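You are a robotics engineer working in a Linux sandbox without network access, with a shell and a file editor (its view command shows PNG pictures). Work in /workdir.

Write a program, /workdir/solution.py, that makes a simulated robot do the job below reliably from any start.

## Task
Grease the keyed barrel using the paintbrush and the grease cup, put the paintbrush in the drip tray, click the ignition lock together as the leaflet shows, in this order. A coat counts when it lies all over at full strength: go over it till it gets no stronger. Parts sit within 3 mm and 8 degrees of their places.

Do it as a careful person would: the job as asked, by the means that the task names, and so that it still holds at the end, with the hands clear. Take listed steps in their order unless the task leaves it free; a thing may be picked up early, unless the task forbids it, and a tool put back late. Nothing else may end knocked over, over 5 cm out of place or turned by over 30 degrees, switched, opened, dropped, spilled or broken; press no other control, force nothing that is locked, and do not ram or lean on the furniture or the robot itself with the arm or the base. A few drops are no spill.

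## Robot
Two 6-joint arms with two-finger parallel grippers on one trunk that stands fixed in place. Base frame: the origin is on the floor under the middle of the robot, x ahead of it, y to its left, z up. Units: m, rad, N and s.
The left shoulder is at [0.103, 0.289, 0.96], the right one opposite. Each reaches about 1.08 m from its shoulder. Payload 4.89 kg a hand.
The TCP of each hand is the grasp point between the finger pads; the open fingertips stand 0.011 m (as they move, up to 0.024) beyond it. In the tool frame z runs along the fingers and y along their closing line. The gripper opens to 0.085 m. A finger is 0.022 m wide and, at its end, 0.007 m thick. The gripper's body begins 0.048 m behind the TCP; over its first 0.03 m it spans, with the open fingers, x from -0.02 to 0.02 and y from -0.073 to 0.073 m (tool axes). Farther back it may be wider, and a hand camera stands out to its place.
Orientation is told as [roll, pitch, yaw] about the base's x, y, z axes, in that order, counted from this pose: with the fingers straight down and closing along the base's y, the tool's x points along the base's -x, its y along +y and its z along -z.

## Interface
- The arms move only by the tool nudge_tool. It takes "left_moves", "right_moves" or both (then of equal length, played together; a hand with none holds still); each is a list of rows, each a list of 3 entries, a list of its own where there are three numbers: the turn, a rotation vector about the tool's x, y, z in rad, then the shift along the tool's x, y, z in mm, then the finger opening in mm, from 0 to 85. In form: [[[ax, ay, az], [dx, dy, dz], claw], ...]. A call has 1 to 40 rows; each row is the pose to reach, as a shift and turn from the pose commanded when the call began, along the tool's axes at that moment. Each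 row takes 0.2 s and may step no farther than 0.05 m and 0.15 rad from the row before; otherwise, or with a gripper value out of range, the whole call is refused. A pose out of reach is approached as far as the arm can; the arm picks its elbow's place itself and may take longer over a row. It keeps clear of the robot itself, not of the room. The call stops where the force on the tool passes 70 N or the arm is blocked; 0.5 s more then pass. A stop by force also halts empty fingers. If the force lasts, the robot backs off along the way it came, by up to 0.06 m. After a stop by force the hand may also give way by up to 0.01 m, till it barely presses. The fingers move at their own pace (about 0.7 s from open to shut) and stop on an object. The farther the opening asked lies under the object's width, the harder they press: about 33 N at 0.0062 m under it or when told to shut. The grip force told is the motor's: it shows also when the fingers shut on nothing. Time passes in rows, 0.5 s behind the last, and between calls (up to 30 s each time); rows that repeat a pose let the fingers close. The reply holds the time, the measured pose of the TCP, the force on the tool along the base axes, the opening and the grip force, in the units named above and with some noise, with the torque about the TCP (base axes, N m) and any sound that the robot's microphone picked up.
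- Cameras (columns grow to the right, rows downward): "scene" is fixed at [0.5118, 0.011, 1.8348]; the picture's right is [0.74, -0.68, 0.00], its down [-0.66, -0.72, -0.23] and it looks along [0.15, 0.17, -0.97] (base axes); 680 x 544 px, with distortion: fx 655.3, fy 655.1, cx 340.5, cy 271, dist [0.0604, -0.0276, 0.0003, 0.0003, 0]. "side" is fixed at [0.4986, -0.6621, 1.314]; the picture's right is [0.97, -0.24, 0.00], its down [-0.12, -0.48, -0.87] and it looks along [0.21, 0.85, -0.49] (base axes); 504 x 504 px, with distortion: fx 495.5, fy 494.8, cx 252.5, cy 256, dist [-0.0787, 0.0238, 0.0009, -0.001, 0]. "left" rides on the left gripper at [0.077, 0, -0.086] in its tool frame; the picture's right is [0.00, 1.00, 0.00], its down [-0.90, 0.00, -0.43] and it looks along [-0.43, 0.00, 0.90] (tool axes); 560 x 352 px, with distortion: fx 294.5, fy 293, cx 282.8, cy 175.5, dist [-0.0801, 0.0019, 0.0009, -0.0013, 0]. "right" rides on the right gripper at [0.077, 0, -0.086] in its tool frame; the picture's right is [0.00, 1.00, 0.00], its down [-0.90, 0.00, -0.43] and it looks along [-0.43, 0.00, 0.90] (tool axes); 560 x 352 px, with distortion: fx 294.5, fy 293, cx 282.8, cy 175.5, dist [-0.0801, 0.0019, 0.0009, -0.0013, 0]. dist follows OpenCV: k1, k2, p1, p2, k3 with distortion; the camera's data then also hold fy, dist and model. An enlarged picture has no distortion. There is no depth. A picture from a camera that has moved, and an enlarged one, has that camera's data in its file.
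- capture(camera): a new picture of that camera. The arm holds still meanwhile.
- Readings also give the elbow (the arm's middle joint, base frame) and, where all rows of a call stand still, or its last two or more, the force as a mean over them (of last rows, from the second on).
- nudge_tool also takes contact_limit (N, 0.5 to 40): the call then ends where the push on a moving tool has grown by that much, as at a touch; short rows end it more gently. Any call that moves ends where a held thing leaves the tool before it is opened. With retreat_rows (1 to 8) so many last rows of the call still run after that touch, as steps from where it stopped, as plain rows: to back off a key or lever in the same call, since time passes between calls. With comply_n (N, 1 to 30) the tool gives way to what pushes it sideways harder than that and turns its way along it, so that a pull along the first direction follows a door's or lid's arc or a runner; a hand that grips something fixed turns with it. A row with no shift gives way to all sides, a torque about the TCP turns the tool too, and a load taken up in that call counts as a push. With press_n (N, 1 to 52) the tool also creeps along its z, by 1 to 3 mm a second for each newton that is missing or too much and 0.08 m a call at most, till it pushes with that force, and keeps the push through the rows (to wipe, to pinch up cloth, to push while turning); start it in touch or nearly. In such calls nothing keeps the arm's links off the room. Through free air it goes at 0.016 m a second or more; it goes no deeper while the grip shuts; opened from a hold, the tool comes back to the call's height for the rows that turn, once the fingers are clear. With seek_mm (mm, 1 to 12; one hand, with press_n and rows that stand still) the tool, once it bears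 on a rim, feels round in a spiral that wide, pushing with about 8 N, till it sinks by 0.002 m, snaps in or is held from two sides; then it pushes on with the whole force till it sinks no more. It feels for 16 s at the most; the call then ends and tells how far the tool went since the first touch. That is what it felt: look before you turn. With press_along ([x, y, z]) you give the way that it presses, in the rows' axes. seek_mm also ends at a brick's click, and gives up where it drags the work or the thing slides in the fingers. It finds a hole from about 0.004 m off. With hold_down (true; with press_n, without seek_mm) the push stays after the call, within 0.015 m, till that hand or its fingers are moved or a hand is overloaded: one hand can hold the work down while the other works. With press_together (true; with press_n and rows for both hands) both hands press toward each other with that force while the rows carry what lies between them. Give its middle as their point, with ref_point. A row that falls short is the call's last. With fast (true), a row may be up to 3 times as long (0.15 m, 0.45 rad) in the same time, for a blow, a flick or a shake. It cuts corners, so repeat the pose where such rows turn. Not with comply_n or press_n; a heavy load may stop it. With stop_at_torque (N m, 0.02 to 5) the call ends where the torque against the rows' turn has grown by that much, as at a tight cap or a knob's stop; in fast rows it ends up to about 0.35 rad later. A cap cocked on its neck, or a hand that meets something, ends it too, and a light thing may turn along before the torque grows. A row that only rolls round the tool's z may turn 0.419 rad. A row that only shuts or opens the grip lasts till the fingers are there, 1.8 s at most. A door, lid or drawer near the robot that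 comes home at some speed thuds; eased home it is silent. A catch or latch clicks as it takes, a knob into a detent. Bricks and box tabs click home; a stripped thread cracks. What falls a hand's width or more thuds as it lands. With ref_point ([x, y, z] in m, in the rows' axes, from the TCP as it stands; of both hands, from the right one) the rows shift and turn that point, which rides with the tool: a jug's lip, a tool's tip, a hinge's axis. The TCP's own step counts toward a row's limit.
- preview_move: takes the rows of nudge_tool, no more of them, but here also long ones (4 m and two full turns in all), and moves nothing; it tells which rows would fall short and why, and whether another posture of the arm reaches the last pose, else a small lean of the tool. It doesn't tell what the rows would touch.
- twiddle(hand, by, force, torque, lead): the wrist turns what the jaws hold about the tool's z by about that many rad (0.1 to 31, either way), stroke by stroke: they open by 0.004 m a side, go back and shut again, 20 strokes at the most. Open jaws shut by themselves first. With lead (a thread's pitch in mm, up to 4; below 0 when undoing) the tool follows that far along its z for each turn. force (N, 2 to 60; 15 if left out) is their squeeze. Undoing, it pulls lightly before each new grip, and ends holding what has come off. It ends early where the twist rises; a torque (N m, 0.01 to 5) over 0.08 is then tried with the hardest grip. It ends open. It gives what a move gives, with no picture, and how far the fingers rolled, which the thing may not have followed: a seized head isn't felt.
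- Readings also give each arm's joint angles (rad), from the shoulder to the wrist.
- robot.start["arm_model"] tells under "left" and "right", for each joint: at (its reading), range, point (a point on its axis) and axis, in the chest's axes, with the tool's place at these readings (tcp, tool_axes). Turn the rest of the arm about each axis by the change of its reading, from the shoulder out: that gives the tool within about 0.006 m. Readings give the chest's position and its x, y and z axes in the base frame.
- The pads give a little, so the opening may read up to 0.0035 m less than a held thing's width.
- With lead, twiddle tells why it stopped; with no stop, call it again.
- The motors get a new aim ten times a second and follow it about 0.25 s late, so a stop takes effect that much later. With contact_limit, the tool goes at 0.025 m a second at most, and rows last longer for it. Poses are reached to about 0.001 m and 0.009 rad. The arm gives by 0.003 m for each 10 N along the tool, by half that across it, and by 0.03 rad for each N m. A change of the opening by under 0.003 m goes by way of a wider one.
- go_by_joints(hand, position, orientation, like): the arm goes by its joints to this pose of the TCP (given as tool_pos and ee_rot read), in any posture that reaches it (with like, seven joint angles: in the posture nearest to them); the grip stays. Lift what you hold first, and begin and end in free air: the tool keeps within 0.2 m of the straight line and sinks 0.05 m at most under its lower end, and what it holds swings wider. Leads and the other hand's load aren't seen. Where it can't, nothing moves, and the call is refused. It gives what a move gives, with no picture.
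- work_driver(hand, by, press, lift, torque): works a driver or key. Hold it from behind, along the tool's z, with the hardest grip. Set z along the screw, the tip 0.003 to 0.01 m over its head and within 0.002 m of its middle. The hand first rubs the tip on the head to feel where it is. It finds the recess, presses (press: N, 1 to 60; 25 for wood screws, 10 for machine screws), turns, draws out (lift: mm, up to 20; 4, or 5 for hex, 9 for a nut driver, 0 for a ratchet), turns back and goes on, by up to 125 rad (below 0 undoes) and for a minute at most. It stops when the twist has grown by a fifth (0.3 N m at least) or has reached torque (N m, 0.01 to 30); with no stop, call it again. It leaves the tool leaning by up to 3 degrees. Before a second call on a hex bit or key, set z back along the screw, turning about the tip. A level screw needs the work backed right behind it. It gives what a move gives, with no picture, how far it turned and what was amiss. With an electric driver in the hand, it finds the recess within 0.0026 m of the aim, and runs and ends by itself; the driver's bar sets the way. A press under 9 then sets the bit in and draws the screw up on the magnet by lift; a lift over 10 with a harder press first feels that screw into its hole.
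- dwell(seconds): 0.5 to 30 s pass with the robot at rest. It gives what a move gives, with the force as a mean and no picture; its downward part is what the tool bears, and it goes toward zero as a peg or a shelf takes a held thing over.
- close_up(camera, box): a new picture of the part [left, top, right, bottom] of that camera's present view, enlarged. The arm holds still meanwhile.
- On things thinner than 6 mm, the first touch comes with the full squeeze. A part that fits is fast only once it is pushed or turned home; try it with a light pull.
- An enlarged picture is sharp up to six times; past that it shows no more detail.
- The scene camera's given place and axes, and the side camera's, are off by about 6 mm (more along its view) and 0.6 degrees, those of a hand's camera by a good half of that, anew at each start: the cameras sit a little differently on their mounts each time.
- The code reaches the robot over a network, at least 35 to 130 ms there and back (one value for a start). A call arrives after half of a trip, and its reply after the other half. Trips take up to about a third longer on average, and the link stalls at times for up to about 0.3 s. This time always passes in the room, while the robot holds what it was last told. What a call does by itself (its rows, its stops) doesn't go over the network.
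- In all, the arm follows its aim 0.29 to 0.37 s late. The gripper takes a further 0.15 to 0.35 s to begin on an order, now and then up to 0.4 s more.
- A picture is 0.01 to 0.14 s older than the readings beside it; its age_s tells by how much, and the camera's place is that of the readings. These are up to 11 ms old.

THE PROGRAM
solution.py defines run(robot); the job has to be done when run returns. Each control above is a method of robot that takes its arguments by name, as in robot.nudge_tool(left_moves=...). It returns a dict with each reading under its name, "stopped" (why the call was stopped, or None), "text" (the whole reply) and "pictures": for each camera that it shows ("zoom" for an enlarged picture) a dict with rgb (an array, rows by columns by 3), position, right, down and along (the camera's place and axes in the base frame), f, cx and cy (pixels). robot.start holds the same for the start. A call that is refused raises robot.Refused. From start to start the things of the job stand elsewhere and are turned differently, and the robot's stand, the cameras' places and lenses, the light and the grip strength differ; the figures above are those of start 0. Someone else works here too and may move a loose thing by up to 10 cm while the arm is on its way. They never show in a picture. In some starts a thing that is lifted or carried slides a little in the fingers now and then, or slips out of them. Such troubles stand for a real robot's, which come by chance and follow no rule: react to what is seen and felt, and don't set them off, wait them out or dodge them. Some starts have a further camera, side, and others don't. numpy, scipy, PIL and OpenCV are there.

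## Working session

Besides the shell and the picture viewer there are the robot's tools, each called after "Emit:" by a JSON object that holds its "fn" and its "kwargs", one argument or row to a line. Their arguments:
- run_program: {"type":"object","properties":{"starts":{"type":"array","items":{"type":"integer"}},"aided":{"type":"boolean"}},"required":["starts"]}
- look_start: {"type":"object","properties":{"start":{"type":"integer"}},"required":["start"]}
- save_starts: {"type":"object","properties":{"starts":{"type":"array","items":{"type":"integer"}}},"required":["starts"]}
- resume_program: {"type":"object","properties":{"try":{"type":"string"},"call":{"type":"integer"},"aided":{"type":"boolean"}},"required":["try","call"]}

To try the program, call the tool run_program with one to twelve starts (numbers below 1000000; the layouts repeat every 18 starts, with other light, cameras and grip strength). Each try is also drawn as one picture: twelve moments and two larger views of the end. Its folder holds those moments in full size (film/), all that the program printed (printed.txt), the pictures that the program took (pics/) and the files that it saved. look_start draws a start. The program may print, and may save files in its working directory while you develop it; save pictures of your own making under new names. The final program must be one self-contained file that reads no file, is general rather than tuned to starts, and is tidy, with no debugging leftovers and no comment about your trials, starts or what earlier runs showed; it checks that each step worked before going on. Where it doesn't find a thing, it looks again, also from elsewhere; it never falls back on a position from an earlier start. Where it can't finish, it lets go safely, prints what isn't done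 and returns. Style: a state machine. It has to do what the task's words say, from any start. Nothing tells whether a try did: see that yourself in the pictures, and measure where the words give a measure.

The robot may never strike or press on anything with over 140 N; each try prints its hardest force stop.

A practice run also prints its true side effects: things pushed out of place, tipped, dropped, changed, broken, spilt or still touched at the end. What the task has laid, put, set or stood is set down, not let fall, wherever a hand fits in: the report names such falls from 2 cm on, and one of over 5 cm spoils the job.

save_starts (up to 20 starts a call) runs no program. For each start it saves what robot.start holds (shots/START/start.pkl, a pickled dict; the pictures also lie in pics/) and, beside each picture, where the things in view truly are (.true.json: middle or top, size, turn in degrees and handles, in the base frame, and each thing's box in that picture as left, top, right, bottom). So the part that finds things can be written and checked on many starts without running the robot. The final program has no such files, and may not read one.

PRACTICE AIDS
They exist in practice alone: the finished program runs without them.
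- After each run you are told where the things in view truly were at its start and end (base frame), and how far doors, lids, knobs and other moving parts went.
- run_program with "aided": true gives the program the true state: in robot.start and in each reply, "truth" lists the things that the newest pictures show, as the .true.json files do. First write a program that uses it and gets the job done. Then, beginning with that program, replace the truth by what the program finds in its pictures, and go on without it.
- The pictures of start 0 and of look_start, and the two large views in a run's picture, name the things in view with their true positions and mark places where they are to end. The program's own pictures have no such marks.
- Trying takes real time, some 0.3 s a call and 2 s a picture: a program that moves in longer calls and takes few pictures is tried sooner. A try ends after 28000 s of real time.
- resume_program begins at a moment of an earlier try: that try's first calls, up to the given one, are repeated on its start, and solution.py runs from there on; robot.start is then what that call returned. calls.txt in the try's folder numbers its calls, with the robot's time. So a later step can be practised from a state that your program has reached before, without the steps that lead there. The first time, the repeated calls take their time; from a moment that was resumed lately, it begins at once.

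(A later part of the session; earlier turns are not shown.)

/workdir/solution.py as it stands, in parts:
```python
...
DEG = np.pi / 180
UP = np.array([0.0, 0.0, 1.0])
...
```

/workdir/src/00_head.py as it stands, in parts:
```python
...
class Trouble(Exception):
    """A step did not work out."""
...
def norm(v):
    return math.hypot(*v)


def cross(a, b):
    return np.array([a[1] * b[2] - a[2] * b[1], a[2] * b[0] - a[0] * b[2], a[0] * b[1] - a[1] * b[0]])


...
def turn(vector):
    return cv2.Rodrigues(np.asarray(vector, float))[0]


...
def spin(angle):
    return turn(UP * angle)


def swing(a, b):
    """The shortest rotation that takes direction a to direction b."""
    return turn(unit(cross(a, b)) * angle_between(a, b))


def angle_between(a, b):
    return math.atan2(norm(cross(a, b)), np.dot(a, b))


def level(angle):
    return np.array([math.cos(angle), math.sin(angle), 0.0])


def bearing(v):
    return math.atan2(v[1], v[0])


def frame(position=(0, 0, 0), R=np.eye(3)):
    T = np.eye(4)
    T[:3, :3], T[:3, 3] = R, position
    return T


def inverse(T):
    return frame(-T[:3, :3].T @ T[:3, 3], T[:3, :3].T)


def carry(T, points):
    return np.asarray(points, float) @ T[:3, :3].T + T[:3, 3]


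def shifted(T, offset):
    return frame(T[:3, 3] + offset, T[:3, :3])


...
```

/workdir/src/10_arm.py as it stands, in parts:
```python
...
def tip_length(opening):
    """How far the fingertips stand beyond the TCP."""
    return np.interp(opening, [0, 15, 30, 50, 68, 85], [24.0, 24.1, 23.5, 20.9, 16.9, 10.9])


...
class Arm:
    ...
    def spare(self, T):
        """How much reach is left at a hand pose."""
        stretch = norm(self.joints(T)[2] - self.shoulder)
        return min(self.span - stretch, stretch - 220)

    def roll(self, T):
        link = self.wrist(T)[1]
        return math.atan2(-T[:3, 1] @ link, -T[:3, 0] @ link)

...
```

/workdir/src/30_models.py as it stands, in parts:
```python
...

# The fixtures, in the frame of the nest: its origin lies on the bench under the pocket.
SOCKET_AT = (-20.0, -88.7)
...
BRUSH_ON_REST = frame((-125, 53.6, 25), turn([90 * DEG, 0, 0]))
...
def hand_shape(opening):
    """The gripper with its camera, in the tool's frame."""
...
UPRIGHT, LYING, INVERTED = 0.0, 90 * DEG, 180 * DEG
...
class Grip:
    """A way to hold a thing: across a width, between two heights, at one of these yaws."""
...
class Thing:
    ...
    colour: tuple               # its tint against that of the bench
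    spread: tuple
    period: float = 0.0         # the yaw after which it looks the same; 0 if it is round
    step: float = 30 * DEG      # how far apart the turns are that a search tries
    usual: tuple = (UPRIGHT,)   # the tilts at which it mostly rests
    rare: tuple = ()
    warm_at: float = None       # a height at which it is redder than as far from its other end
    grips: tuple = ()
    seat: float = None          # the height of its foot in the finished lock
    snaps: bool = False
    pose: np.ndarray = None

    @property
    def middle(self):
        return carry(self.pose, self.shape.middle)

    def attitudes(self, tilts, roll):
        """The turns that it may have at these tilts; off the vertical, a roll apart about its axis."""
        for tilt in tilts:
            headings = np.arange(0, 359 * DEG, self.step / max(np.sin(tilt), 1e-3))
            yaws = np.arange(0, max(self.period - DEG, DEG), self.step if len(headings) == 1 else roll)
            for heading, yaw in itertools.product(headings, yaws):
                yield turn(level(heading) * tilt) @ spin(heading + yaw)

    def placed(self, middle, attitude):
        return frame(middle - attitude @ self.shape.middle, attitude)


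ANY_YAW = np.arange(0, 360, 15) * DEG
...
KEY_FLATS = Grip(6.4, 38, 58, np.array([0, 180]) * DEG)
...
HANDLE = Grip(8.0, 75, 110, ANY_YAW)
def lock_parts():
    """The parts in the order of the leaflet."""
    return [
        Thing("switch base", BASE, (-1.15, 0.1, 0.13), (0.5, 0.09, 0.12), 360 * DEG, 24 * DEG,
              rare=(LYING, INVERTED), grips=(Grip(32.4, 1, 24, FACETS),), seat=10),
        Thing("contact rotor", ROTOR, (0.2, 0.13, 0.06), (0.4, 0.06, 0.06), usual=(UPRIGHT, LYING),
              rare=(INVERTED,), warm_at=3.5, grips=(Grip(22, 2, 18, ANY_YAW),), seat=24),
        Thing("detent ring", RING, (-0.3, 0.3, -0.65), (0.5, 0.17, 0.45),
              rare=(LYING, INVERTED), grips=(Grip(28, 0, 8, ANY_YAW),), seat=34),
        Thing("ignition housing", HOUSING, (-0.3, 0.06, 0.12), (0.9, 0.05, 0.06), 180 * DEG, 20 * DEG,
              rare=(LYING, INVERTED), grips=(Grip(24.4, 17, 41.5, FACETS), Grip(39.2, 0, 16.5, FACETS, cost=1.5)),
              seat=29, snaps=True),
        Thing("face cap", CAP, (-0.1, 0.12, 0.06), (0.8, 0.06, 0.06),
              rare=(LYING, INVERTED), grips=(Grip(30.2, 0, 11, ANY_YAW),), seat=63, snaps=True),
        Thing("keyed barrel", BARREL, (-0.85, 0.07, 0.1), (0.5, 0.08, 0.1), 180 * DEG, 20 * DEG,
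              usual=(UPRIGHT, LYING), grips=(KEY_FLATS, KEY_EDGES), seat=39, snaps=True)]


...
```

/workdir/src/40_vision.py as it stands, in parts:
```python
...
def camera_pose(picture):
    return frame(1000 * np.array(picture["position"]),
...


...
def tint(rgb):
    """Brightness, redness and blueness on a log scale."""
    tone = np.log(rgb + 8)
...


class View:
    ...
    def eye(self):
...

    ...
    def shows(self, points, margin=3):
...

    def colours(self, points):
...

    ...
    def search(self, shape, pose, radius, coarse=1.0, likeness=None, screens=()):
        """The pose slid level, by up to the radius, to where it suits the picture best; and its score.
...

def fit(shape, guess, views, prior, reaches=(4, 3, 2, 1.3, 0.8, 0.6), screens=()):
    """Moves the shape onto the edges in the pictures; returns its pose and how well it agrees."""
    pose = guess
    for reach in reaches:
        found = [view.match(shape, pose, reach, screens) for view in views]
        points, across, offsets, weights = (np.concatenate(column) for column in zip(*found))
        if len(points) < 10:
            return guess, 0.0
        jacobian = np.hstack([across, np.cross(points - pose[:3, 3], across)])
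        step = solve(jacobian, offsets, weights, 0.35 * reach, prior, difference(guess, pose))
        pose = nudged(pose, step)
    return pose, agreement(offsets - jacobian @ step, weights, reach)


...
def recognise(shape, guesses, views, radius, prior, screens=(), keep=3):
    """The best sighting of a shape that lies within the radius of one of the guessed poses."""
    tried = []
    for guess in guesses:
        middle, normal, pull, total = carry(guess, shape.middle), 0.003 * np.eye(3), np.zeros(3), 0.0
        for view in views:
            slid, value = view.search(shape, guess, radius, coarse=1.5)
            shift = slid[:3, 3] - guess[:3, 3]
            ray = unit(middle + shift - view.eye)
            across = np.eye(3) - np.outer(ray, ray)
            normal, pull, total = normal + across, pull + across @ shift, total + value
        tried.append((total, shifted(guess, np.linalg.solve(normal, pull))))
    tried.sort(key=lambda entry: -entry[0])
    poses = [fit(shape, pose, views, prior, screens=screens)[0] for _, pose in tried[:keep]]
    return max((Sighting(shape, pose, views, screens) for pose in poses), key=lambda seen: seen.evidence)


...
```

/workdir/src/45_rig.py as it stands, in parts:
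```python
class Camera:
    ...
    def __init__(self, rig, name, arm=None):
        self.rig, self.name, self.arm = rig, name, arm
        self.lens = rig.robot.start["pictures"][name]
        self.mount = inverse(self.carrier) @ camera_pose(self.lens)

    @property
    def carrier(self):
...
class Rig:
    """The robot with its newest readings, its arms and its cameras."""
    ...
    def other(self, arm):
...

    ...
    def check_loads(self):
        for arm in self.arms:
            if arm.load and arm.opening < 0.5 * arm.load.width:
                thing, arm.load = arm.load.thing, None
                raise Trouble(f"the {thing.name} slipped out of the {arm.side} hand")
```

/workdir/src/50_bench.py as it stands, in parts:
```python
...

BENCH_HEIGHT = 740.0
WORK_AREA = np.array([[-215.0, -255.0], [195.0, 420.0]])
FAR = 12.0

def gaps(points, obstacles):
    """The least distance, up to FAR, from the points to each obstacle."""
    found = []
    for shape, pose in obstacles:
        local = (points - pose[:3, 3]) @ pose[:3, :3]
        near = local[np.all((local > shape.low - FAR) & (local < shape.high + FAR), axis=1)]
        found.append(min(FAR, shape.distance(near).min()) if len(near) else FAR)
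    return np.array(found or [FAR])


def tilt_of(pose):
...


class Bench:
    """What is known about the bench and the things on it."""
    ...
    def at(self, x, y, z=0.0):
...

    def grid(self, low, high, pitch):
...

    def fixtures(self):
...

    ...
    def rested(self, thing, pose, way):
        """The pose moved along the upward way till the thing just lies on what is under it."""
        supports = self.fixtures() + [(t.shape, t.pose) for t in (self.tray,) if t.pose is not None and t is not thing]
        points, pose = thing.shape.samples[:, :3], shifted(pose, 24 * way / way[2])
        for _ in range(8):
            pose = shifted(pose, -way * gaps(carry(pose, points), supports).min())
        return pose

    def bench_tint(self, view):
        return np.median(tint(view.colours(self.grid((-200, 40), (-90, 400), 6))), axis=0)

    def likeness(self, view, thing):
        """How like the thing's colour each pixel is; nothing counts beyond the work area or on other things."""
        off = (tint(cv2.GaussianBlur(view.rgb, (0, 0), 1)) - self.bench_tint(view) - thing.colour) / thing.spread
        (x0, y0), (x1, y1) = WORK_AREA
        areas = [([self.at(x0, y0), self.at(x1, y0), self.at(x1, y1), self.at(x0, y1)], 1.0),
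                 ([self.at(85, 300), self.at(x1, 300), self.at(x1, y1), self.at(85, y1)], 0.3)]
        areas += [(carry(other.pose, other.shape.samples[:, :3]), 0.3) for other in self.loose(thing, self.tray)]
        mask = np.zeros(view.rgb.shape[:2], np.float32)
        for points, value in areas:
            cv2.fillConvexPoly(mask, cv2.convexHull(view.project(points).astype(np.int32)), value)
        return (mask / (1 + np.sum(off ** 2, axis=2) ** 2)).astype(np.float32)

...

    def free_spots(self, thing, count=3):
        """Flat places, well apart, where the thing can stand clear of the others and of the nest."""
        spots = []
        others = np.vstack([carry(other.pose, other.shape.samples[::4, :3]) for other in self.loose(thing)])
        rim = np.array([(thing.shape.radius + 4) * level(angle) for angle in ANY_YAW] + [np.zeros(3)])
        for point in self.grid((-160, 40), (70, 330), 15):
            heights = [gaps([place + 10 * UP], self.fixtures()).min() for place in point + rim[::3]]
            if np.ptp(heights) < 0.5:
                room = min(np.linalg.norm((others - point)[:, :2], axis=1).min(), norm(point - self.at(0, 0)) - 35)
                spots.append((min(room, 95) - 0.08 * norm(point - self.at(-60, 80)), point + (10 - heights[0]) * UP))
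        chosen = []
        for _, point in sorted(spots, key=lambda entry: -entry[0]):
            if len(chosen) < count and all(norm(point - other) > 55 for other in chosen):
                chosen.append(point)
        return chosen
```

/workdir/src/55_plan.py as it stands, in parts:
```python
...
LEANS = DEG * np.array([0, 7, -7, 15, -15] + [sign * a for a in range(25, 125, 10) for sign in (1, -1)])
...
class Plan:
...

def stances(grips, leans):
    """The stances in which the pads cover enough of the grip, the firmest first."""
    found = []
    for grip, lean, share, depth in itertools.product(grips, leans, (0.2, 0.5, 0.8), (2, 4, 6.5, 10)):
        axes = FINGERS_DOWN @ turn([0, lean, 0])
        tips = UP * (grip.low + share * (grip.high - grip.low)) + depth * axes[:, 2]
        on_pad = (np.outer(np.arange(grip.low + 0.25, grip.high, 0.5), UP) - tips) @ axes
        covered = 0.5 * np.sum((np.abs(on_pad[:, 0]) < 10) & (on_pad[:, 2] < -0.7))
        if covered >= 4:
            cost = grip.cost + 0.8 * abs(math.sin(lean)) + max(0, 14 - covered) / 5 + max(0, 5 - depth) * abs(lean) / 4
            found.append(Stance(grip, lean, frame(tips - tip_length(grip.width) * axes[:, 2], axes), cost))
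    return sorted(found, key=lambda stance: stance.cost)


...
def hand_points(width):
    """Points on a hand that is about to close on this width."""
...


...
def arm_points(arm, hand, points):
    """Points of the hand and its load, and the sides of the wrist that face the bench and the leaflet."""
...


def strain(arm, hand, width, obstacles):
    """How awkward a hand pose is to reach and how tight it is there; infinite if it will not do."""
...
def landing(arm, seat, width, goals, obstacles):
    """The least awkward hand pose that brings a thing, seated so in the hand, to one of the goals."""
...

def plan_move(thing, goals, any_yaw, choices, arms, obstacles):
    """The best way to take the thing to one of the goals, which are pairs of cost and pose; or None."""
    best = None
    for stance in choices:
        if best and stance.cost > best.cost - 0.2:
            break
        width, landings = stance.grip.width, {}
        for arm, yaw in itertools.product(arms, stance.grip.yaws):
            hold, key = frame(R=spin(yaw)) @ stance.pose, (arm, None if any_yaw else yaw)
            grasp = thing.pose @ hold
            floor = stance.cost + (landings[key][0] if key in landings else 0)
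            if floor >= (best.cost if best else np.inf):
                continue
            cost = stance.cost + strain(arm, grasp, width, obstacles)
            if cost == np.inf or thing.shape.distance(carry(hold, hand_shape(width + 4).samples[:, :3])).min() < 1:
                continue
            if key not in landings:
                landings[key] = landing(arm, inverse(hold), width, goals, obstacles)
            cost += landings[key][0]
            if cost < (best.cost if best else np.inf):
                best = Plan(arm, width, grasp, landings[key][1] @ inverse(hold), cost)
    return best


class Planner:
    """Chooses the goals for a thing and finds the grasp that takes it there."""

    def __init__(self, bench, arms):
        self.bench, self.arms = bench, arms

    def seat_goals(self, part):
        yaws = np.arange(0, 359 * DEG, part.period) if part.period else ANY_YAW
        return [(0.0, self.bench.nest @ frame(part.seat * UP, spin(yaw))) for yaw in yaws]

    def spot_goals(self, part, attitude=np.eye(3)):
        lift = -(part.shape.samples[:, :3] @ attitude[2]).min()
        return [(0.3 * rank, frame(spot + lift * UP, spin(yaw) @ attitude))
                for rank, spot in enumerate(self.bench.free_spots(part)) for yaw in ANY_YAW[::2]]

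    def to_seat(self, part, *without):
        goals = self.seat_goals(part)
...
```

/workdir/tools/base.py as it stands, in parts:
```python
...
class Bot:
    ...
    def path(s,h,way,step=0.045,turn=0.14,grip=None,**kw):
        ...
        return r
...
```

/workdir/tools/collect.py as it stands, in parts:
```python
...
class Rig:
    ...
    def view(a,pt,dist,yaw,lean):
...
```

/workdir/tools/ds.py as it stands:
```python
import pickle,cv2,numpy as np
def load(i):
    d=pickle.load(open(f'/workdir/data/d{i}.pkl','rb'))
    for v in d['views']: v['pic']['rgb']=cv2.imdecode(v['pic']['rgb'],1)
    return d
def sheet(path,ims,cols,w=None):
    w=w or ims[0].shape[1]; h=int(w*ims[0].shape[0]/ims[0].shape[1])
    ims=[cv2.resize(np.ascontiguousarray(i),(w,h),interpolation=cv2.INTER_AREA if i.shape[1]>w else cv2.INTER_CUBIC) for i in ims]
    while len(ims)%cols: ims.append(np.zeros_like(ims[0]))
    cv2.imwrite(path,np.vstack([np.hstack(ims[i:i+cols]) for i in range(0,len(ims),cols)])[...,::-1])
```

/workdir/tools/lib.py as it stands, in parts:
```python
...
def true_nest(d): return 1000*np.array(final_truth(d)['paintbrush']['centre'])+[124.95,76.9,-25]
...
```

```bash
cd /workdir; python3 - <<'E'
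import re
def sub(f,a,b,n=1):
    s=open(f).read(); assert s.count(a)>=1,(f,a); open(f,'w').write(s.replace(a,b) if n==0 else s.replace(a,b,n))
# models
f='src/30_models.py'
sub(f,'''    seat: float = None          # the height of its foot in the finished lock
    snaps: bool = False
    pose: np.ndarray = None
''','''    seat: float = None          # the height of its foot in the finished lock
    mate: int = None            # which of the parts guides it there, if not the nest
    snaps: bool = False
    pose: np.ndarray = None
    last_seen: np.ndarray = None
''')
sub(f,'''    def attitudes(self, tilts, roll):''','''    @property
    def points(self):
        return self.shape.samples[:, :3]

    def lose(self):
        self.last_seen, self.pose = self.middle, None

    def attitudes(self, tilts, roll):''')
sub(f,"grips=(Grip(22, 2, 18, ANY_YAW),), seat=24),","grips=(Grip(22, 2, 18, ANY_YAW),), seat=24, mate=0),")
sub(f,"grips=(Grip(28, 0, 8, ANY_YAW),), seat=34),","grips=(Grip(28, 0, 8, ANY_YAW),), seat=34, mate=1),")
sub(f,"seat=29, snaps=True),","seat=29, mate=0, snaps=True),")
sub(f,"seat=63, snaps=True),","seat=63, mate=3, snaps=True),")
sub(f,"seat=39, snaps=True)]","seat=39, mate=3, snaps=True)]")
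sub(f,'# The fixtures, in the frame of the nest','BENCH_HEIGHT = 740.0\n\n# The fixtures, in the frame of the nest')
# vision
f='src/40_vision.py'
sub(f,"view.search(shape, guess, radius, coarse=1.5)","view.search(shape, guess, radius, 1.5, screens=screens)")
sub(f,'''def fit(shape, guess''','''def grip_stiffness(hand, pose):
    """The prior of a held thing, which slides and pivots on the pads but stays between them."""
    lever = carry(hand, (0, 0, 18)) - pose[:3, 3]
    at_pads = np.block([[np.eye(3), np.cross(np.eye(3), lever).T], [np.zeros((3, 3)), np.eye(3)]])
    scaled = np.kron(np.eye(2), hand[:3, :3].T) @ at_pads / np.array([[2.0], [0.7], [2.0], [0.02], [0.08], [0.08]])
    return scaled.T @ scaled


def fit(shape, guess''')
# rig
f='src/45_rig.py'
sub(f,'''                thing, arm.load = arm.load.thing, None
''','''                thing = arm.load.thing
                thing.last_seen = np.r_[carry(arm.carried, thing.shape.middle)[:2], BENCH_HEIGHT + 20]
                arm.load = None
''')
sub(f,"        self.mount = inverse(self.carrier) @ camera_pose(self.lens)\n","        self.mount = inverse(self.carrier) @ camera_pose(self.lens)\n        self.bench_tint = None\n")
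# bench
f='src/50_bench.py'
sub(f,"BENCH_HEIGHT = 740.0\n","")
sub(f,'''    found = []
    for shape, pose in obstacles:
        local = (points - pose[:3, 3]) @ pose[:3, :3]
        near = local[np.all((local > shape.low - FAR) & (local < shape.high + FAR), axis=1)]
        found.append(min(FAR, shape.distance(near).min()) if len(near) else FAR)
''','''    found, columns = [], np.vstack([np.transpose(points), np.ones(len(points))])
    for shape, pose in obstacles:
        local = inverse(pose)[:3] @ columns
        near = local[:, (np.abs(local - shape.middle[:, None]) < (shape.high - shape.middle + FAR)[:, None]).all(axis=0)]
        found.append(min(FAR, shape.distance(near.T).min()) if near.size else FAR)
''')
sub(f,'''        return np.median(tint(view.colours(self.grid((-200, 40), (-90, 400), 6))), axis=0)
''','''        bare = self.grid((-100, -200), (-83, 400), 4)
        return np.median(tint(view.colours(bare[view.shows(bare)])), axis=0)
''')
sub(f,"points, pose = thing.shape.samples[:, :3], shifted(pose, 24 * way / way[2])","pose = shifted(pose, 24 * way / way[2])")
sub(f,"gaps(carry(pose, points), supports)","gaps(carry(pose, thing.points), supports)")
sub(f,"carry(other.pose, other.shape.samples[:, :3]), 0.3)","carry(other.pose, other.points), 0.3)")
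s=open(f).read(); s=s[:s.index("    def free_spots")]+'''    def free_spots(self, thing, count=2):
        """Flat places, well apart, where the thing can stand clear of the others and of the nest."""
        others = np.vstack([carry(other.pose, other.points[::4]) for other in self.loose(thing)])

        def merit(point):
            room = min(np.linalg.norm((others - point)[:, :2], axis=1).min(), norm(point - self.at(0, 0)) - 35)
            return min(room, 85) - 0.08 * norm(point - self.at(-50, 120))

        chosen = []
        rim = np.array([min(thing.shape.radius + 4, 34) * level(angle) for angle in ANY_YAW[::3]] + [np.zeros(3)])
        for point in sorted(self.grid((-155, 40), (70, 330), 15), key=merit, reverse=True):
            if len(chosen) < count and all(norm(point - other) > 55 for other in chosen):
                heights = [10 - gaps([place + 10 * UP], self.fixtures()).min() for place in point + rim]
                if np.ptp(heights) < 0.5:
                    chosen.append(point + heights[0] * UP)
        return chosen

    def twist(self, part):
        """By how much a part is turned from the way that the leaflet shows."""
        yaw = bearing(self.nest[:3, :3].T @ part.pose[:3, 0])
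        return (yaw + part.period / 2) % part.period - part.period / 2 if part.period else 0.0

    def home(self, part):
        """Whether a part is down in its place, turned rightly or not."""
        off = part.pose[:3, 3] - self.at(0, 0, part.seat)
        return norm(off[:2]) < 2.4 and abs(off[2]) < 1.8 and tilt_of(part.pose) < 6 * DEG

    def seated(self, part):
        return part.pose is not None and self.home(part) and abs(self.twist(part)) < 6.5 * DEG


'''
open(f,'w').write(s)
# planner
f='src/55_plan.py'
sub(f,"def stances(grips, leans):","def stances(grips, leans, depths=(2, 4, 6.5, 10)):")
sub(f,"(0.2, 0.5, 0.8), (2, 4, 6.5, 10)):","(0.2, 0.5, 0.8), depths):")
s=open(f).read(); s=s[:s.index("def plan_move")]+'''def plan_move(thing, goals, any_yaw, choices, arms, obstacles):
    """The best way to take the thing to one of the goals, which are pairs of cost and pose; or None.

    With any_yaw, the thing may arrive turned about its own axis.
    """
    best, loosest = None, np.inf
    for stance in choices:
        if stance.cost > loosest:
            break
        width, landings = stance.grip.width, {}
        for arm, yaw in itertools.product(arms, stance.grip.yaws):
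            hold, key = frame(R=spin(yaw)) @ stance.pose, (arm, None if any_yaw else yaw)
            grasp = thing.pose @ hold
            if stance.cost + landings.get(key, [0])[0] >= (best.cost if best else np.inf):
                continue
            cost = stance.cost + strain(arm, grasp, width, obstacles)
            if cost == np.inf or thing.shape.distance(carry(hold, hand_shape(width + 4).samples[:, :3])).min() < 1:
                continue
            if key not in landings:
                landings[key] = landing(arm, inverse(stance.pose if any_yaw else hold), width, goals, obstacles)
            cost += landings[key][0]
            if cost < (best.cost if best else np.inf):
                best = Plan(arm, width, grasp, landings[key][1] @ inverse(hold), cost)
                loosest = min(loosest, cost - 0.2, stance.cost + max(0.8, cost / 3))
    return best


class Planner:
    """Chooses the goals for a thing and finds the grasp that takes it there."""

    def __init__(self, rig, bench):
        self.rig, self.bench = rig, bench

    def seat_goals(self, part):
        yaws = np.arange(0, 359 * DEG, part.period) if part.period else ANY_YAW
        return [(0.0, self.bench.nest @ frame(part.seat * UP, spin(yaw))) for yaw in yaws]

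    def spot_goals(self, part, attitudes):
        """The free places with each of the attitudes, which are pairs of cost and turn."""
        return [(0.3 * rank + cost, frame(spot - (part.points @ attitude[2]).min() * UP, attitude))
                for rank, spot in enumerate(self.bench.free_spots(part)) for cost, attitude in attitudes]

    def standing_goals(self, part):
        """Upright on a free place; a round part is squat, and rights itself from a slant."""
        slants = (0,) if part.period else (0, 22 * DEG, -22 * DEG)
        return self.spot_goals(part, [(2 * abs(slant), spin(yaw) @ turn([0, slant, 0]))
                                      for slant in slants for yaw in ANY_YAW[::3]])

    def lying_goals(self, part):
        """On its side with its top towards the robot, from where a hand can stand it up."""
        axis = part.pose[:3, 2]
        headings = [bearing(axis)] if abs(axis[2]) < 0.7 else bearing(part.pose[:3, 0]) + ANY_YAW[::6]
        return self.spot_goals(part, [
            (abs(off), spin(np.pi + off - heading) @ swing(axis, level(heading)) @ part.pose[:3, :3])
            for heading in headings for off in (0, 35 * DEG, -35 * DEG)])

    def brush_goals(self, pose, lifts):
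        """The brush over a pose, rolled any way and lifted a little, as the fingers need room under it."""
        return [(0.2 * lift, shifted(pose, lift * UP) @ frame(R=spin(yaw))) for lift in lifts for yaw in ANY_YAW]

    def rest_goals(self):
        return self.brush_goals(self.bench.nest @ BRUSH_ON_REST, (0,))

    def tray_goals(self):
        brush, floor = self.bench.brush, carry(self.bench.tray.pose, (0, 0, 8.4))
        poses = [brush.placed(floor, self.bench.tray.pose[:3, :3] @ turn([end, 0, 0])) for end in (LYING, -LYING)]
        return [goal for pose in poses for goal in self.brush_goals(pose, (3, 7, 10, 13, 16))]

    def to_seat(self, part, *without):
        goals = self.seat_goals(part)
        loose = [(other.shape, other.pose) for other in self.bench.loose(part, *self.bench.fitted, *without)]
        if gaps(carry(goals[0][1], part.points), loose).min() < 4:
            return None
        return plan_move(part, goals, not part.period, stances(part.grips, LEANS[:7]), self.rig.arms,
                         self.bench.obstacles(part, *without))

    def to_spot(self, part, *without):
        """To a free place, upright if that can be done at once and else on its side."""
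        choices, obstacles = stances(part.grips, LEANS), self.bench.obstacles(part, *without)
        plan = plan_move(part, self.standing_goals(part), True, choices, self.rig.arms, obstacles)
        if plan is None and tilt_of(part.pose) > 50 * DEG:
            plan = plan_move(part, self.lying_goals(part), False, choices, self.rig.arms, obstacles)
        return plan

    def to_hold(self, barrel, *without):
        """The barrel by the flats of its key, in line with the left hand."""
        return plan_move(barrel, self.standing_goals(barrel), True, stances([KEY_FLATS], LEANS[:1]), [self.rig.left],
                         self.bench.obstacles(barrel, *without))

    def to_paint(self, brush, *without):
        """The brush deep in the right hand, slanting forward like a pen."""
        return plan_move(brush, self.tray_goals(), True, stances([HANDLE], [60 * DEG], [9]), [self.rig.right],
                         self.bench.obstacles(brush, *without))

    def to_rest(self, brush, *without):
        return plan_move(brush, self.rest_goals(), True, stances([HANDLE], DEG * np.array([90, 80, 100])),
                         self.rig.arms, self.bench.obstacles(brush, *without))

    def goal_for(self, arm, goals):
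        """The one of the goals that suits what the hand holds."""
        hand = landing(arm, arm.load.seat, arm.load.width, goals, self.bench.obstacles())[1]
        if hand is None:
            raise Trouble(f"there is no room to put down the {arm.load.thing.name}")
        return hand @ arm.load.seat

    def in_the_way(self, thing, planner):
        """A loose part near the thing or near the nest without which the planner finds a way; or None."""
        def distance(other):
            return min(thing.shape.distance(carry(inverse(thing.pose), [other.middle]))[0],
                       norm(other.middle - self.bench.at(0, 0)))

        others = [part for part in self.bench.loose(thing, *self.bench.fitted) if part in self.bench.parts]
        others = sorted((other for other in others if distance(other) < 90), key=distance)
        for count in range(1, len(others) + 1):
            if planner(thing, *others[:count]):
                return others[count - 1]
        return None


'''
open(f,'w').write(s)
E
cat > tmp/t16.py <<'E'
import sys; sys.path.insert(0,'/workdir/tools')
from lib import *
class Rb:
    def __init__(s,st): s.start=st
def desc(p,th):
    if p is None: return 'NONE'
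    h=inverse(th.pose)@p.grasp; tips=carry(h,[0,0,tip_length(p.width)]); H=p.goal@h
    return f"{p.arm.side[0]} c{p.cost:.1f} w{p.width:.0f} a{angle_between(h[:3,2],-UP)/DEG:.0f} z{tips[2]:.0f} s{angle_between(p.grasp[:3,2],-UP)/DEG:.0f} g{tilt_of(p.goal)/DEG:.0f}"
def solve_(th,planner):
    global line
    line+=f' | {th.name[-4:]} '
    for k in range(4):
        p=planner(th); line+=desc(p,th) if p else ''
        if p: return p
        o=P.in_the_way(th,planner) or th
        p=P.to_spot(o); line+=f'[stage {o.name[-4:]} '+desc(p,o)+'] '
        if p is None: return
        o.pose=p.goal
        if tilt_of(p.goal)<.6: o.pose=b.rested(o,frame(p.goal[:3,3],swing(p.goal[:3,2],UP)@p.goal[:3,:3]),UP)
for i in map(int,sys.argv[1:]):
    d=pickle.load(open(f'data/d{i}.pkl','rb')); rig=Rig(Rb(d['start'])); b=Bench(); b.nest=frame(true_nest(d)); P=Planner(rig,b)
    for th,p in zip(b.things,pickle.load(open(f'data/scan{i}.pkl','rb'))): th.pose=p
    for th,p in zip(b.parts,pickle.load(open(f'data/close{i}.pkl','rb'))): th.pose=shifted(p,UP*.4)
    b.brush.pose=b.nest@BRUSH_ON_REST; t0=time.time(); line=f'{i:2d} '
    p=solve_(b.barrel,P.to_hold); b.barrel.pose=None
    q=solve_(b.brush,P.to_paint)
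    if q: line+=f' lift{q.goal[2,3]-b.tray.pose[2,3]-8.4:.0f} tip{-q.goal[1,2]:.0f}'; b.brush.pose=b.rested(b.brush,q.goal,UP)
    b.barrel.pose=p.goal; line+=f' spot{(p.goal[:3,3]-b.nest[:3,3]).round()}'
    for th in b.parts:
        p=solve_(th,P.to_seat)
        if p is None: break
        th.pose=p.goal; b.fitted.append(th)
    print(line,f'{time.time()-t0:.0f}s',flush=True)
E
export OMP_NUM_THREADS=1; (python3 tmp/t16.py 0 2 4 6 8 10 12 14 16 > tmp/o0 2>&1 & python3 tmp/t16.py 1 3 5 7 9 11 13 15 17 > tmp/o1 2>&1; wait); cat tmp/o0 tmp/o1
```

```text
 0  | rrel l c0.1 w6 a0 z40 s0 g0 | rush [stage rush l c1.1 w8 a25 z87 s65 g0] [stage rush l c0.0 w8 a0 z80 s0 g0] [stage rush l c0.0 w8 a0 z80 s0 g0] [stage rush l c0.0 w8 a0 z80 s0 g0]  spot[-125.  145.    0.] | base r c0.9 w32 a0 z13 s1 g0 | otor l c2.8 w22 a0 z13 s0 g0 | ring l c5.1 w28 a0 z2 s1 g0 | sing l c0.1 w24 a0 z20 s0 g0 |  cap r c2.9 w30 a0 z5 s2 g0 | rrel l c0.2 w6 a0 z42 s0 g0 33s
 2  | rrel l c0.1 w6 a0 z40 s1 g0 | rush [stage rush r c1.2 w8 a25 z87 s65 g0] [stage rush l c0.0 w8 a0 z80 s0 g0] [stage rush l c0.0 w8 a0 z80 s0 g0] [stage rush l c0.0 w8 a0 z80 s0 g0]  spot[-125.  145.    0.] | base r c1.0 w32 a0 z13 s0 g0 | otor l c3.5 w22 a7 z13 s7 g0 | ring l c6.6 w28 a0 z2 s29 g0 | sing l c0.3 w24 a7 z23 s7 g0 |  cap r c3.0 w30 a0 z5 s27 g0 | rrel r c0.3 w6 a0 z42 s0 g0 35s
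 4  | rrel l c0.0 w6 a0 z40 s0 g0 | rush [stage rush r c1.2 w8 a25 z87 s65 g0] [stage rush l c0.0 w8 a0 z80 s0 g0] [stage rush l c0.0 w8 a0 z80 s0 g0] [stage rush l c0.0 w8 a0 z80 s0 g0]  spot[-35. 115.   8.] | base l c1.0 w32 a0 z13 s0 g0 | otor r c2.8 w22 a0 z13 s0 g0 | ring l c5.4 w28 a0 z2 s1 g0 | sing l c0.0 w24 a0 z20 s0 g0 |  cap l c2.7 w30 a0 z5 s1 g0 | rrel r c2.6 w23 a7 z41 s7 g0 45s
 6  | rrel l c0.0 w6 a0 z40 s0 g0 | rush [stage rush r c1.3 w8 a35 z87 s55 g0] [stage rush l c0.0 w8 a0 z80 s0 g0] [stage rush l c0.0 w8 a0 z80 s0 g0] [stage rush l c0.0 w8 a0 z80 s0 g0]  spot[-125.  265.    0.] | base l c0.8 w32 a0 z13 s1 g0 | otor [stage otor l c2.7 w22 a105 z6 s15 g90] [stage otor l c2.6 w22 a75 z14 s15 g22] l c2.9 w22 a0 z13 s0 g0 | ring l c4.4 w28 a0 z2 s1 g0 | sing l c0.3 w24 a0 z19 s0 g0 |  cap l c2.9 w30 a7 z5 s6 g0 | rrel l c2.7 w23 a7 z41 s7 g0 44s
 8  | rrel l c0.1 w6 a0 z40 s1 g0 | rush [stage rush l c1.1 w8 a25 z76 s65 g0] [stage rush l c0.0 w8 a0 z80 s0 g0] [stage rush l c0.0 w8 a0 z80 s0 g0] [stage rush l c0.0 w8 a0 z80 s0 g0]  spot[-20. 160.   8.] | base r c1.0 w32 a0 z13 s2 g0 | otor r c2.8 w22 a0 z13 s0 g0 | ring l c7.5 w28 a7 z2 s24 g0 | sing l c0.1 w24 a0 z20 s0 g0 |  cap r c2.7 w30 a0 z5 s5 g0 | rrel r c2.6 w23 a7 z41 s7 g0 58s
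10  | rrel l c0.1 w6 a0 z40 s1 g0 | rush [stage rush r c1.2 w8 a25 z87 s65 g0] [stage rush l c0.0 w8 a0 z80 s0 g0] [stage rush l c0.0 w8 a0 z80 s0 g0] [stage rush l c0.0 w8 a0 z80 s0 g0]  spot[-35. 145.   8.] | base l c1.0 w32 a0 z13 s1 g0 | otor l c2.8 w22 a0 z13 s0 g0 | ring l c5.9 w28 a0 z2 s1 g0 | sing l c0.7 w24 a25 z28 s25 g0 |  cap r c3.6 w30 a25 z5 s12 g0 | rrel l c2.6 w23 a7 z41 s7 g0 31s
12  | rrel l c0.1 w6 a0 z40 s1 g0 | rush [stage rush l c1.1 w8 a25 z87 s65 g0] [stage rush l c0.0 w8 a0 z80 s0 g0] [stage rush l c0.0 w8 a0 z80 s0 g0] [stage rush l c0.0 w8 a0 z80 s0 g0]  spot[-35. 145.   8.] | base l c1.0 w32 a0 z13 s0 g0 | otor l c2.8 w22 a0 z13 s0 g0 | ring l c6.2 w28 a0 z2 s6 g0 | sing l c0.0 w24 a0 z20 s0 g0 |  cap l c2.8 w30 a0 z5 s0 g0 | rrel l c2.7 w23 a7 z41 s7 g0 30s
14  | rrel l c0.1 w6 a0 z40 s0 g0 | rush [stage rush l c1.3 w8 a55 z78 s35 g0] [stage rush l c0.0 w8 a0 z80 s0 g0] [stage rush l c0.0 w8 a0 z80 s0 g0] [stage rush l c0.0 w8 a0 z80 s0 g0]  spot[-35. 295.   0.] | base l c1.0 w32 a0 z13 s0 g0 | otor [stage otor l c1.6 w22 a15 z9 s15 g0] l c2.8 w22 a0 z13 s0 g0 | ring [stage ring l c3.6 w28 a25 z3 s7 g22] l c4.8 w28 a0 z2 s0 g0 | sing l c0.2 w24 a0 z20 s0 g0 |  cap l c3.3 w30 a0 z5 s1 g0 | rrel l c2.7 w23 a7 z41 s7 g0 42s
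16  | rrel l c0.1 w6 a0 z40 s1 g0 | rush [stage rush l c1.2 w8 a45 z88 s45 g0] [stage rush l c0.0 w8 a0 z80 s0 g0] [stage rush l c0.0 w8 a0 z80 s0 g0] [stage rush l c0.0 w8 a0 z80 s0 g0]  spot[-35. 160.   8.] | base l c1.2 w32 a7 z13 s7 g0 | otor r c2.8 w22 a0 z13 s0 g0 | ring r c5.1 w28 a0 z2 s0 g0 | sing l c0.2 w24 a7 z23 s7 g0 |  cap r c3.0 w30 a0 z5 s2 g0 | rrel l c2.7 w23 a7 z41 s7 g0 35s
 1  | rrel l c0.1 w6 a0 z40 s0 g0 | rush [stage rush r c1.3 w8 a25 z87 s65 g0] [stage rush l c0.0 w8 a0 z80 s0 g0] [stage rush l c0.0 w8 a0 z80 s0 g0] [stage rush l c0.0 w8 a0 z80 s0 g0]  spot[-155.  130.    0.] | base l c0.9 w32 a0 z13 s0 g0 | otor l c2.9 w22 a0 z13 s1 g0 | ring l c5.4 w28 a0 z2 s0 g0 | sing l c0.3 w24 a0 z19 s0 g0 |  cap l c3.2 w30 a0 z5 s0 g0 | rrel l c0.6 w6 a25 z45 s25 g0 23s
 3  | rrel l c0.0 w6 a0 z40 s0 g0 | rush [stage rush l c1.2 w8 a35 z98 s55 g0] [stage rush l c0.0 w8 a0 z80 s0 g0] [stage rush l c0.0 w8 a0 z80 s0 g0] [stage rush l c0.0 w8 a0 z80 s0 g0]  spot[-35. 130.   8.] | base l c0.9 w32 a0 z13 s1 g0 | otor [stage otor l c2.1 w22 a105 z6 s15 g90] [stage otor l c2.8 w22 a85 z14 s5 g22] l c2.8 w22 a0 z13 s0 g0 | ring l c5.2 w28 a0 z2 s1 g0 | sing l c0.1 w24 a0 z20 s1 g0 |  cap l c3.1 w30 a7 z5 s32 g0 | rrel l c2.7 w23 a7 z41 s7 g0 57s
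 5  | rrel [stage rrel l c5.3 w23 a95 z44 s1 g90] [stage rrel l c5.6 w23 a65 z43 s25 g0] l c0.0 w6 a0 z40 s0 g0 | rush [stage rush l c1.2 w8 a45 z88 s45 g0] [stage rush l c0.0 w8 a0 z80 s0 g0] [stage rush l c0.0 w8 a0 z80 s0 g0] [stage rush l c0.0 w8 a0 z80 s0 g0]  spot[ 25. 205.   8.] | base r c1.0 w32 a0 z13 s1 g0 | otor [stage otor r c4.8 w22 a85 z15 s16 g22] r c2.8 w22 a0 z13 s0 g0 | ring l c4.3 w28 a0 z2 s1 g0 | sing r c0.1 w24 a0 z20 s0 g0 |  cap l c2.5 w30 a0 z4 s0 g0 | rrel l c2.6 w23 a7 z41 s7 g0 49s
 7  | rrel l c0.1 w6 a0 z40 s1 g0 | rush [stage rush l c1.2 w8 a35 z98 s55 g0] [stage rush l c0.0 w8 a0 z80 s0 g0] [stage rush l c0.0 w8 a0 z80 s0 g0] [stage rush l c0.0 w8 a0 z80 s0 g0]  spot[-20. 115.   8.] | base r c0.9 w32 a0 z13 s0 g0 | otor l c2.8 w22 a0 z13 s0 g0 | ring r c4.7 w28 a0 z2 s0 g0 | sing l c0.0 w24 a0 z20 s0 g0 |  cap r c2.8 w30 a0 z5 s2 g0 | rrel r c2.6 w23 a7 z41 s7 g0 40s
 9  | rrel l c0.0 w6 a0 z40 s1 g0 | rush [stage rush r c1.2 w8 a25 z76 s65 g0] [stage rush l c0.0 w8 a0 z80 s0 g0] [stage rush l c0.0 w8 a0 z80 s0 g0] [stage rush l c0.0 w8 a0 z80 s0 g0]  spot[-35. 115.   8.] | base r c0.9 w32 a0 z13 s0 g0 | otor [stage otor r c8.0 w22 a75 z9 s22 g22] r c2.8 w22 a0 z13 s0 g0 | ring r c4.7 w28 a0 z2 s1 g0 | sing r c0.1 w24 a0 z20 s0 g0 |  cap l c2.4 w30 a15 z3 s1 g0 | rrel r c2.6 w23 a7 z41 s7 g0 49s
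11  | rrel [stage rrel l c6.1 w23 a85 z51 s4 g90] [stage rrel l c5.8 w23 a65 z43 s25 g0] l c0.0 w6 a0 z40 s0 g0 | rush [stage rush l c1.2 w8 a35 z98 s55 g0] [stage rush l c0.0 w8 a0 z80 s0 g0] [stage rush l c0.0 w8 a0 z80 s0 g0] [stage rush l c0.0 w8 a0 z80 s0 g0]  spot[ -5. 130.   8.] | base l c1.0 w32 a0 z13 s0 g0 | otor l c2.8 w22 a0 z13 s1 g0 | ring l c5.5 w28 a0 z2 s0 g0 | sing l c0.0 w24 a0 z20 s0 g0 |  cap l c2.4 w30 a15 z3 s1 g0 | rrel l c2.7 w23 a7 z41 s7 g0 38s
13  | rrel l c0.1 w6 a0 z40 s1 g0 | rush [stage rush r c1.3 w8 a35 z98 s55 g0] [stage rush l c0.0 w8 a0 z80 s0 g0] [stage rush l c0.0 w8 a0 z80 s0 g0] [stage rush l c0.0 w8 a0 z80 s0 g0]  spot[-125.  145.    0.] | base r c0.9 w32 a0 z13 s0 g0 | otor r c2.8 w22 a0 z13 s0 g0 | ring l c6.0 w28 a0 z2 s1 g0 | sing r c0.1 w24 a0 z20 s20 g0 |  cap r c2.7 w30 a0 z5 s1 g0 | rrel l c2.6 w23 a7 z41 s7 g0 37s
15  | rrel l c0.1 w6 a0 z40 s0 g0 | rush [stage rush l c1.1 w8 a25 z87 s65 g0] [stage rush l c0.0 w8 a0 z80 s0 g0] [stage rush l c0.0 w8 a0 z80 s0 g0] [stage rush l c0.0 w8 a0 z80 s0 g0]  spot[-125.  250.    0.] | base l c0.9 w32 a0 z13 s0 g0 | otor r c2.8 w22 a0 z13 s0 g0 | ring l c4.7 w28 a0 z2 s1 g0 | sing l c0.0 w24 a0 z20 s0 g0 |  cap l c2.8 w30 a0 z5 s1 g0 | rrel l c0.1 w6 a0 z40 s0 g0 33s
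17  | rrel l c0.0 w6 a0 z40 s0 g0 | rush [stage rush l c1.2 w8 a35 z98 s55 g0] [stage rush l c0.0 w8 a0 z80 s0 g0] [stage rush l c0.0 w8 a0 z80 s0 g0] [stage rush l c0.0 w8 a0 z80 s0 g0]  spot[-35. 115.   8.] | base l c1.0 w32 a0 z13 s1 g0 | otor l c2.8 w22 a0 z13 s1 g0 | ring l c4.6 w28 a0 z2 s1 g0 | sing l c0.0 w24 a0 z20 s0 g0 |  cap l c2.6 w30 a0 z5 s2 g0 | rrel l c2.7 w23 a7 z41 s7 g0 33s
```

```bash
cd /workdir; export OMP_NUM_THREADS=1; cat > tmp/t19.py <<'E'
import sys; sys.path.insert(0,'/workdir/tools')
from lib import *
class Rb:
    def __init__(s,st): s.start=st
i=4
d=pickle.load(open(f'data/d{i}.pkl','rb')); rig=Rig(Rb(d['start'])); b=Bench(); b.nest=frame(true_nest(d)); P=Planner(rig,b)
for th,p in zip(b.things,pickle.load(open(f'data/scan{i}.pkl','rb'))): th.pose=p
for th,p in zip(b.parts,pickle.load(open(f'data/close{i}.pkl','rb'))): th.pose=shifted(p,UP*.4)
b.brush.pose=b.nest@BRUSH_ON_REST
S=stances([HANDLE],[60*DEG],[9]); print([s.cost for s in S]); ob=b.obstacles(b.brush)
for yaw in ANY_YAW:
    hold=frame(R=spin(yaw))@S[0].pose; g=b.brush.pose@hold
    if -g[2,2]>.6: print(yaw/DEG,g[:3,2],strain(rig.right,g,8,ob),rig.right.spare(g),rig.right.roll(g)/DEG,gaps(arm_points(rig.right,g,hand_points(8)),ob), b.brush.shape.distance(carry(hold, hand_shape(12).samples[:, :3])).min())
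print(landing(rig.right,inverse(S[0].pose),8,P.tray_goals(),ob))
for th in b.parts[:-1]: th.pose=P.seat_goals(th)[0][1]; b.fitted.append(th)
b.barrel.pose=frame(b.at(-35,115,8),spin(0)); ob=b.obstacles(b.barrel)
for s in stances(b.barrel.grips,LEANS[:7])[:6]:
    g=P.seat_goals(b.barrel)[0][1]@s.pose
    print(s.cost,s.grip.width,strain(rig.left,b.barrel.pose@s.pose,6.4,ob),strain(rig.left,g,6.4,ob),gaps(arm_points(rig.left,g,hand_points(6.4)),ob))
E
python3 tmp/t19.py
```

```text
[0.6928203230275509, 0.6928203230275509, 0.6928203230275509]
45.0 [-0.61  0.5  -0.61] inf 125.16360254210713 82.58307604614943 [ 5.82 12.    1.66 -2.18 12.   12.    3.26 12.   12.   12.   12.   12.   12.   12.  ] 1.8885822
59.99999999999999 [-0.43  0.5  -0.75] inf 183.92468122816842 80.5156046281943 [ 7.63 12.   12.   -0.37 12.   12.   12.   12.   12.   12.   12.   12.   12.   12.  ] 1.8885818
75.0 [-0.22  0.5  -0.84] 1.5510386489051884 243.38241141226206 78.83916953755543 [10.08 12.   12.    2.08 12.   12.   12.   12.   12.   12.   12.   12.   12.   12.  ] 1.8885827
90.0 [-0.    0.5  -0.87] 0.42848039431015006 297.49820997635277 77.7042251978909 [12.   12.   12.    4.51 12.   12.   12.   12.   12.   12.   12.   12.   12.   12.  ] 1.8885827
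105.0 [ 0.22  0.5  -0.84] 1.5488724916112941 249.58091646478346 77.28777365378531 [10.08 12.   12.    2.08 12.   12.   12.   12.   12.   12.   12.   12.   12.   12.  ] 1.8885827
119.99999999999999 [ 0.43  0.5  -0.75] inf 215.79545207212243 77.77937244873362 [ 7.63 12.   12.   -0.37 12.   12.   12.   12.   12.   12.   12.   12.   12.   12.  ] 1.8885818
135.0 [ 0.61  0.5  -0.61] inf 201.79910259252574 79.34162932297511 [ 6.33 12.   12.   -1.67 12.   12.   12.   12.   12.   12.   12.   12.   12.   12.  ] 1.8885822
(inf, None)
0.0 6.4 0.021309977975898287 0.12383051729867578 [12.   12.   12.   12.   12.   12.   12.   12.   12.   12.   12.   12.    8.35  4.95]
0.0 6.4 0.021309977975898287 0.8082749447889102 [12.   12.   12.   12.   12.   12.   12.   12.   12.   12.   12.   12.    6.35  2.95]
0.0 6.4 0.021309977975898287 inf [12.   12.   12.   12.   12.   12.   12.   12.   12.   12.   12.   12.    3.85  0.45]
0.0 6.4 0.021309977975898287 inf [12.   12.   12.   12.   12.   12.   12.   12.   12.   12.   12.   12.    0.35 -0.9 ]
0.0 6.4 0.021309977975898287 0.03137126696863346 [12.   12.   12.   12.   12.   12.   12.   12.   12.   12.   12.   12.    9.85  6.45]
0.0 6.4 0.021309977975898287 0.8082749447889102 [12.   12.   12.   12.   12.   12.   12.   12.   12.   12.   12.   12.    6.35  2.95]
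```

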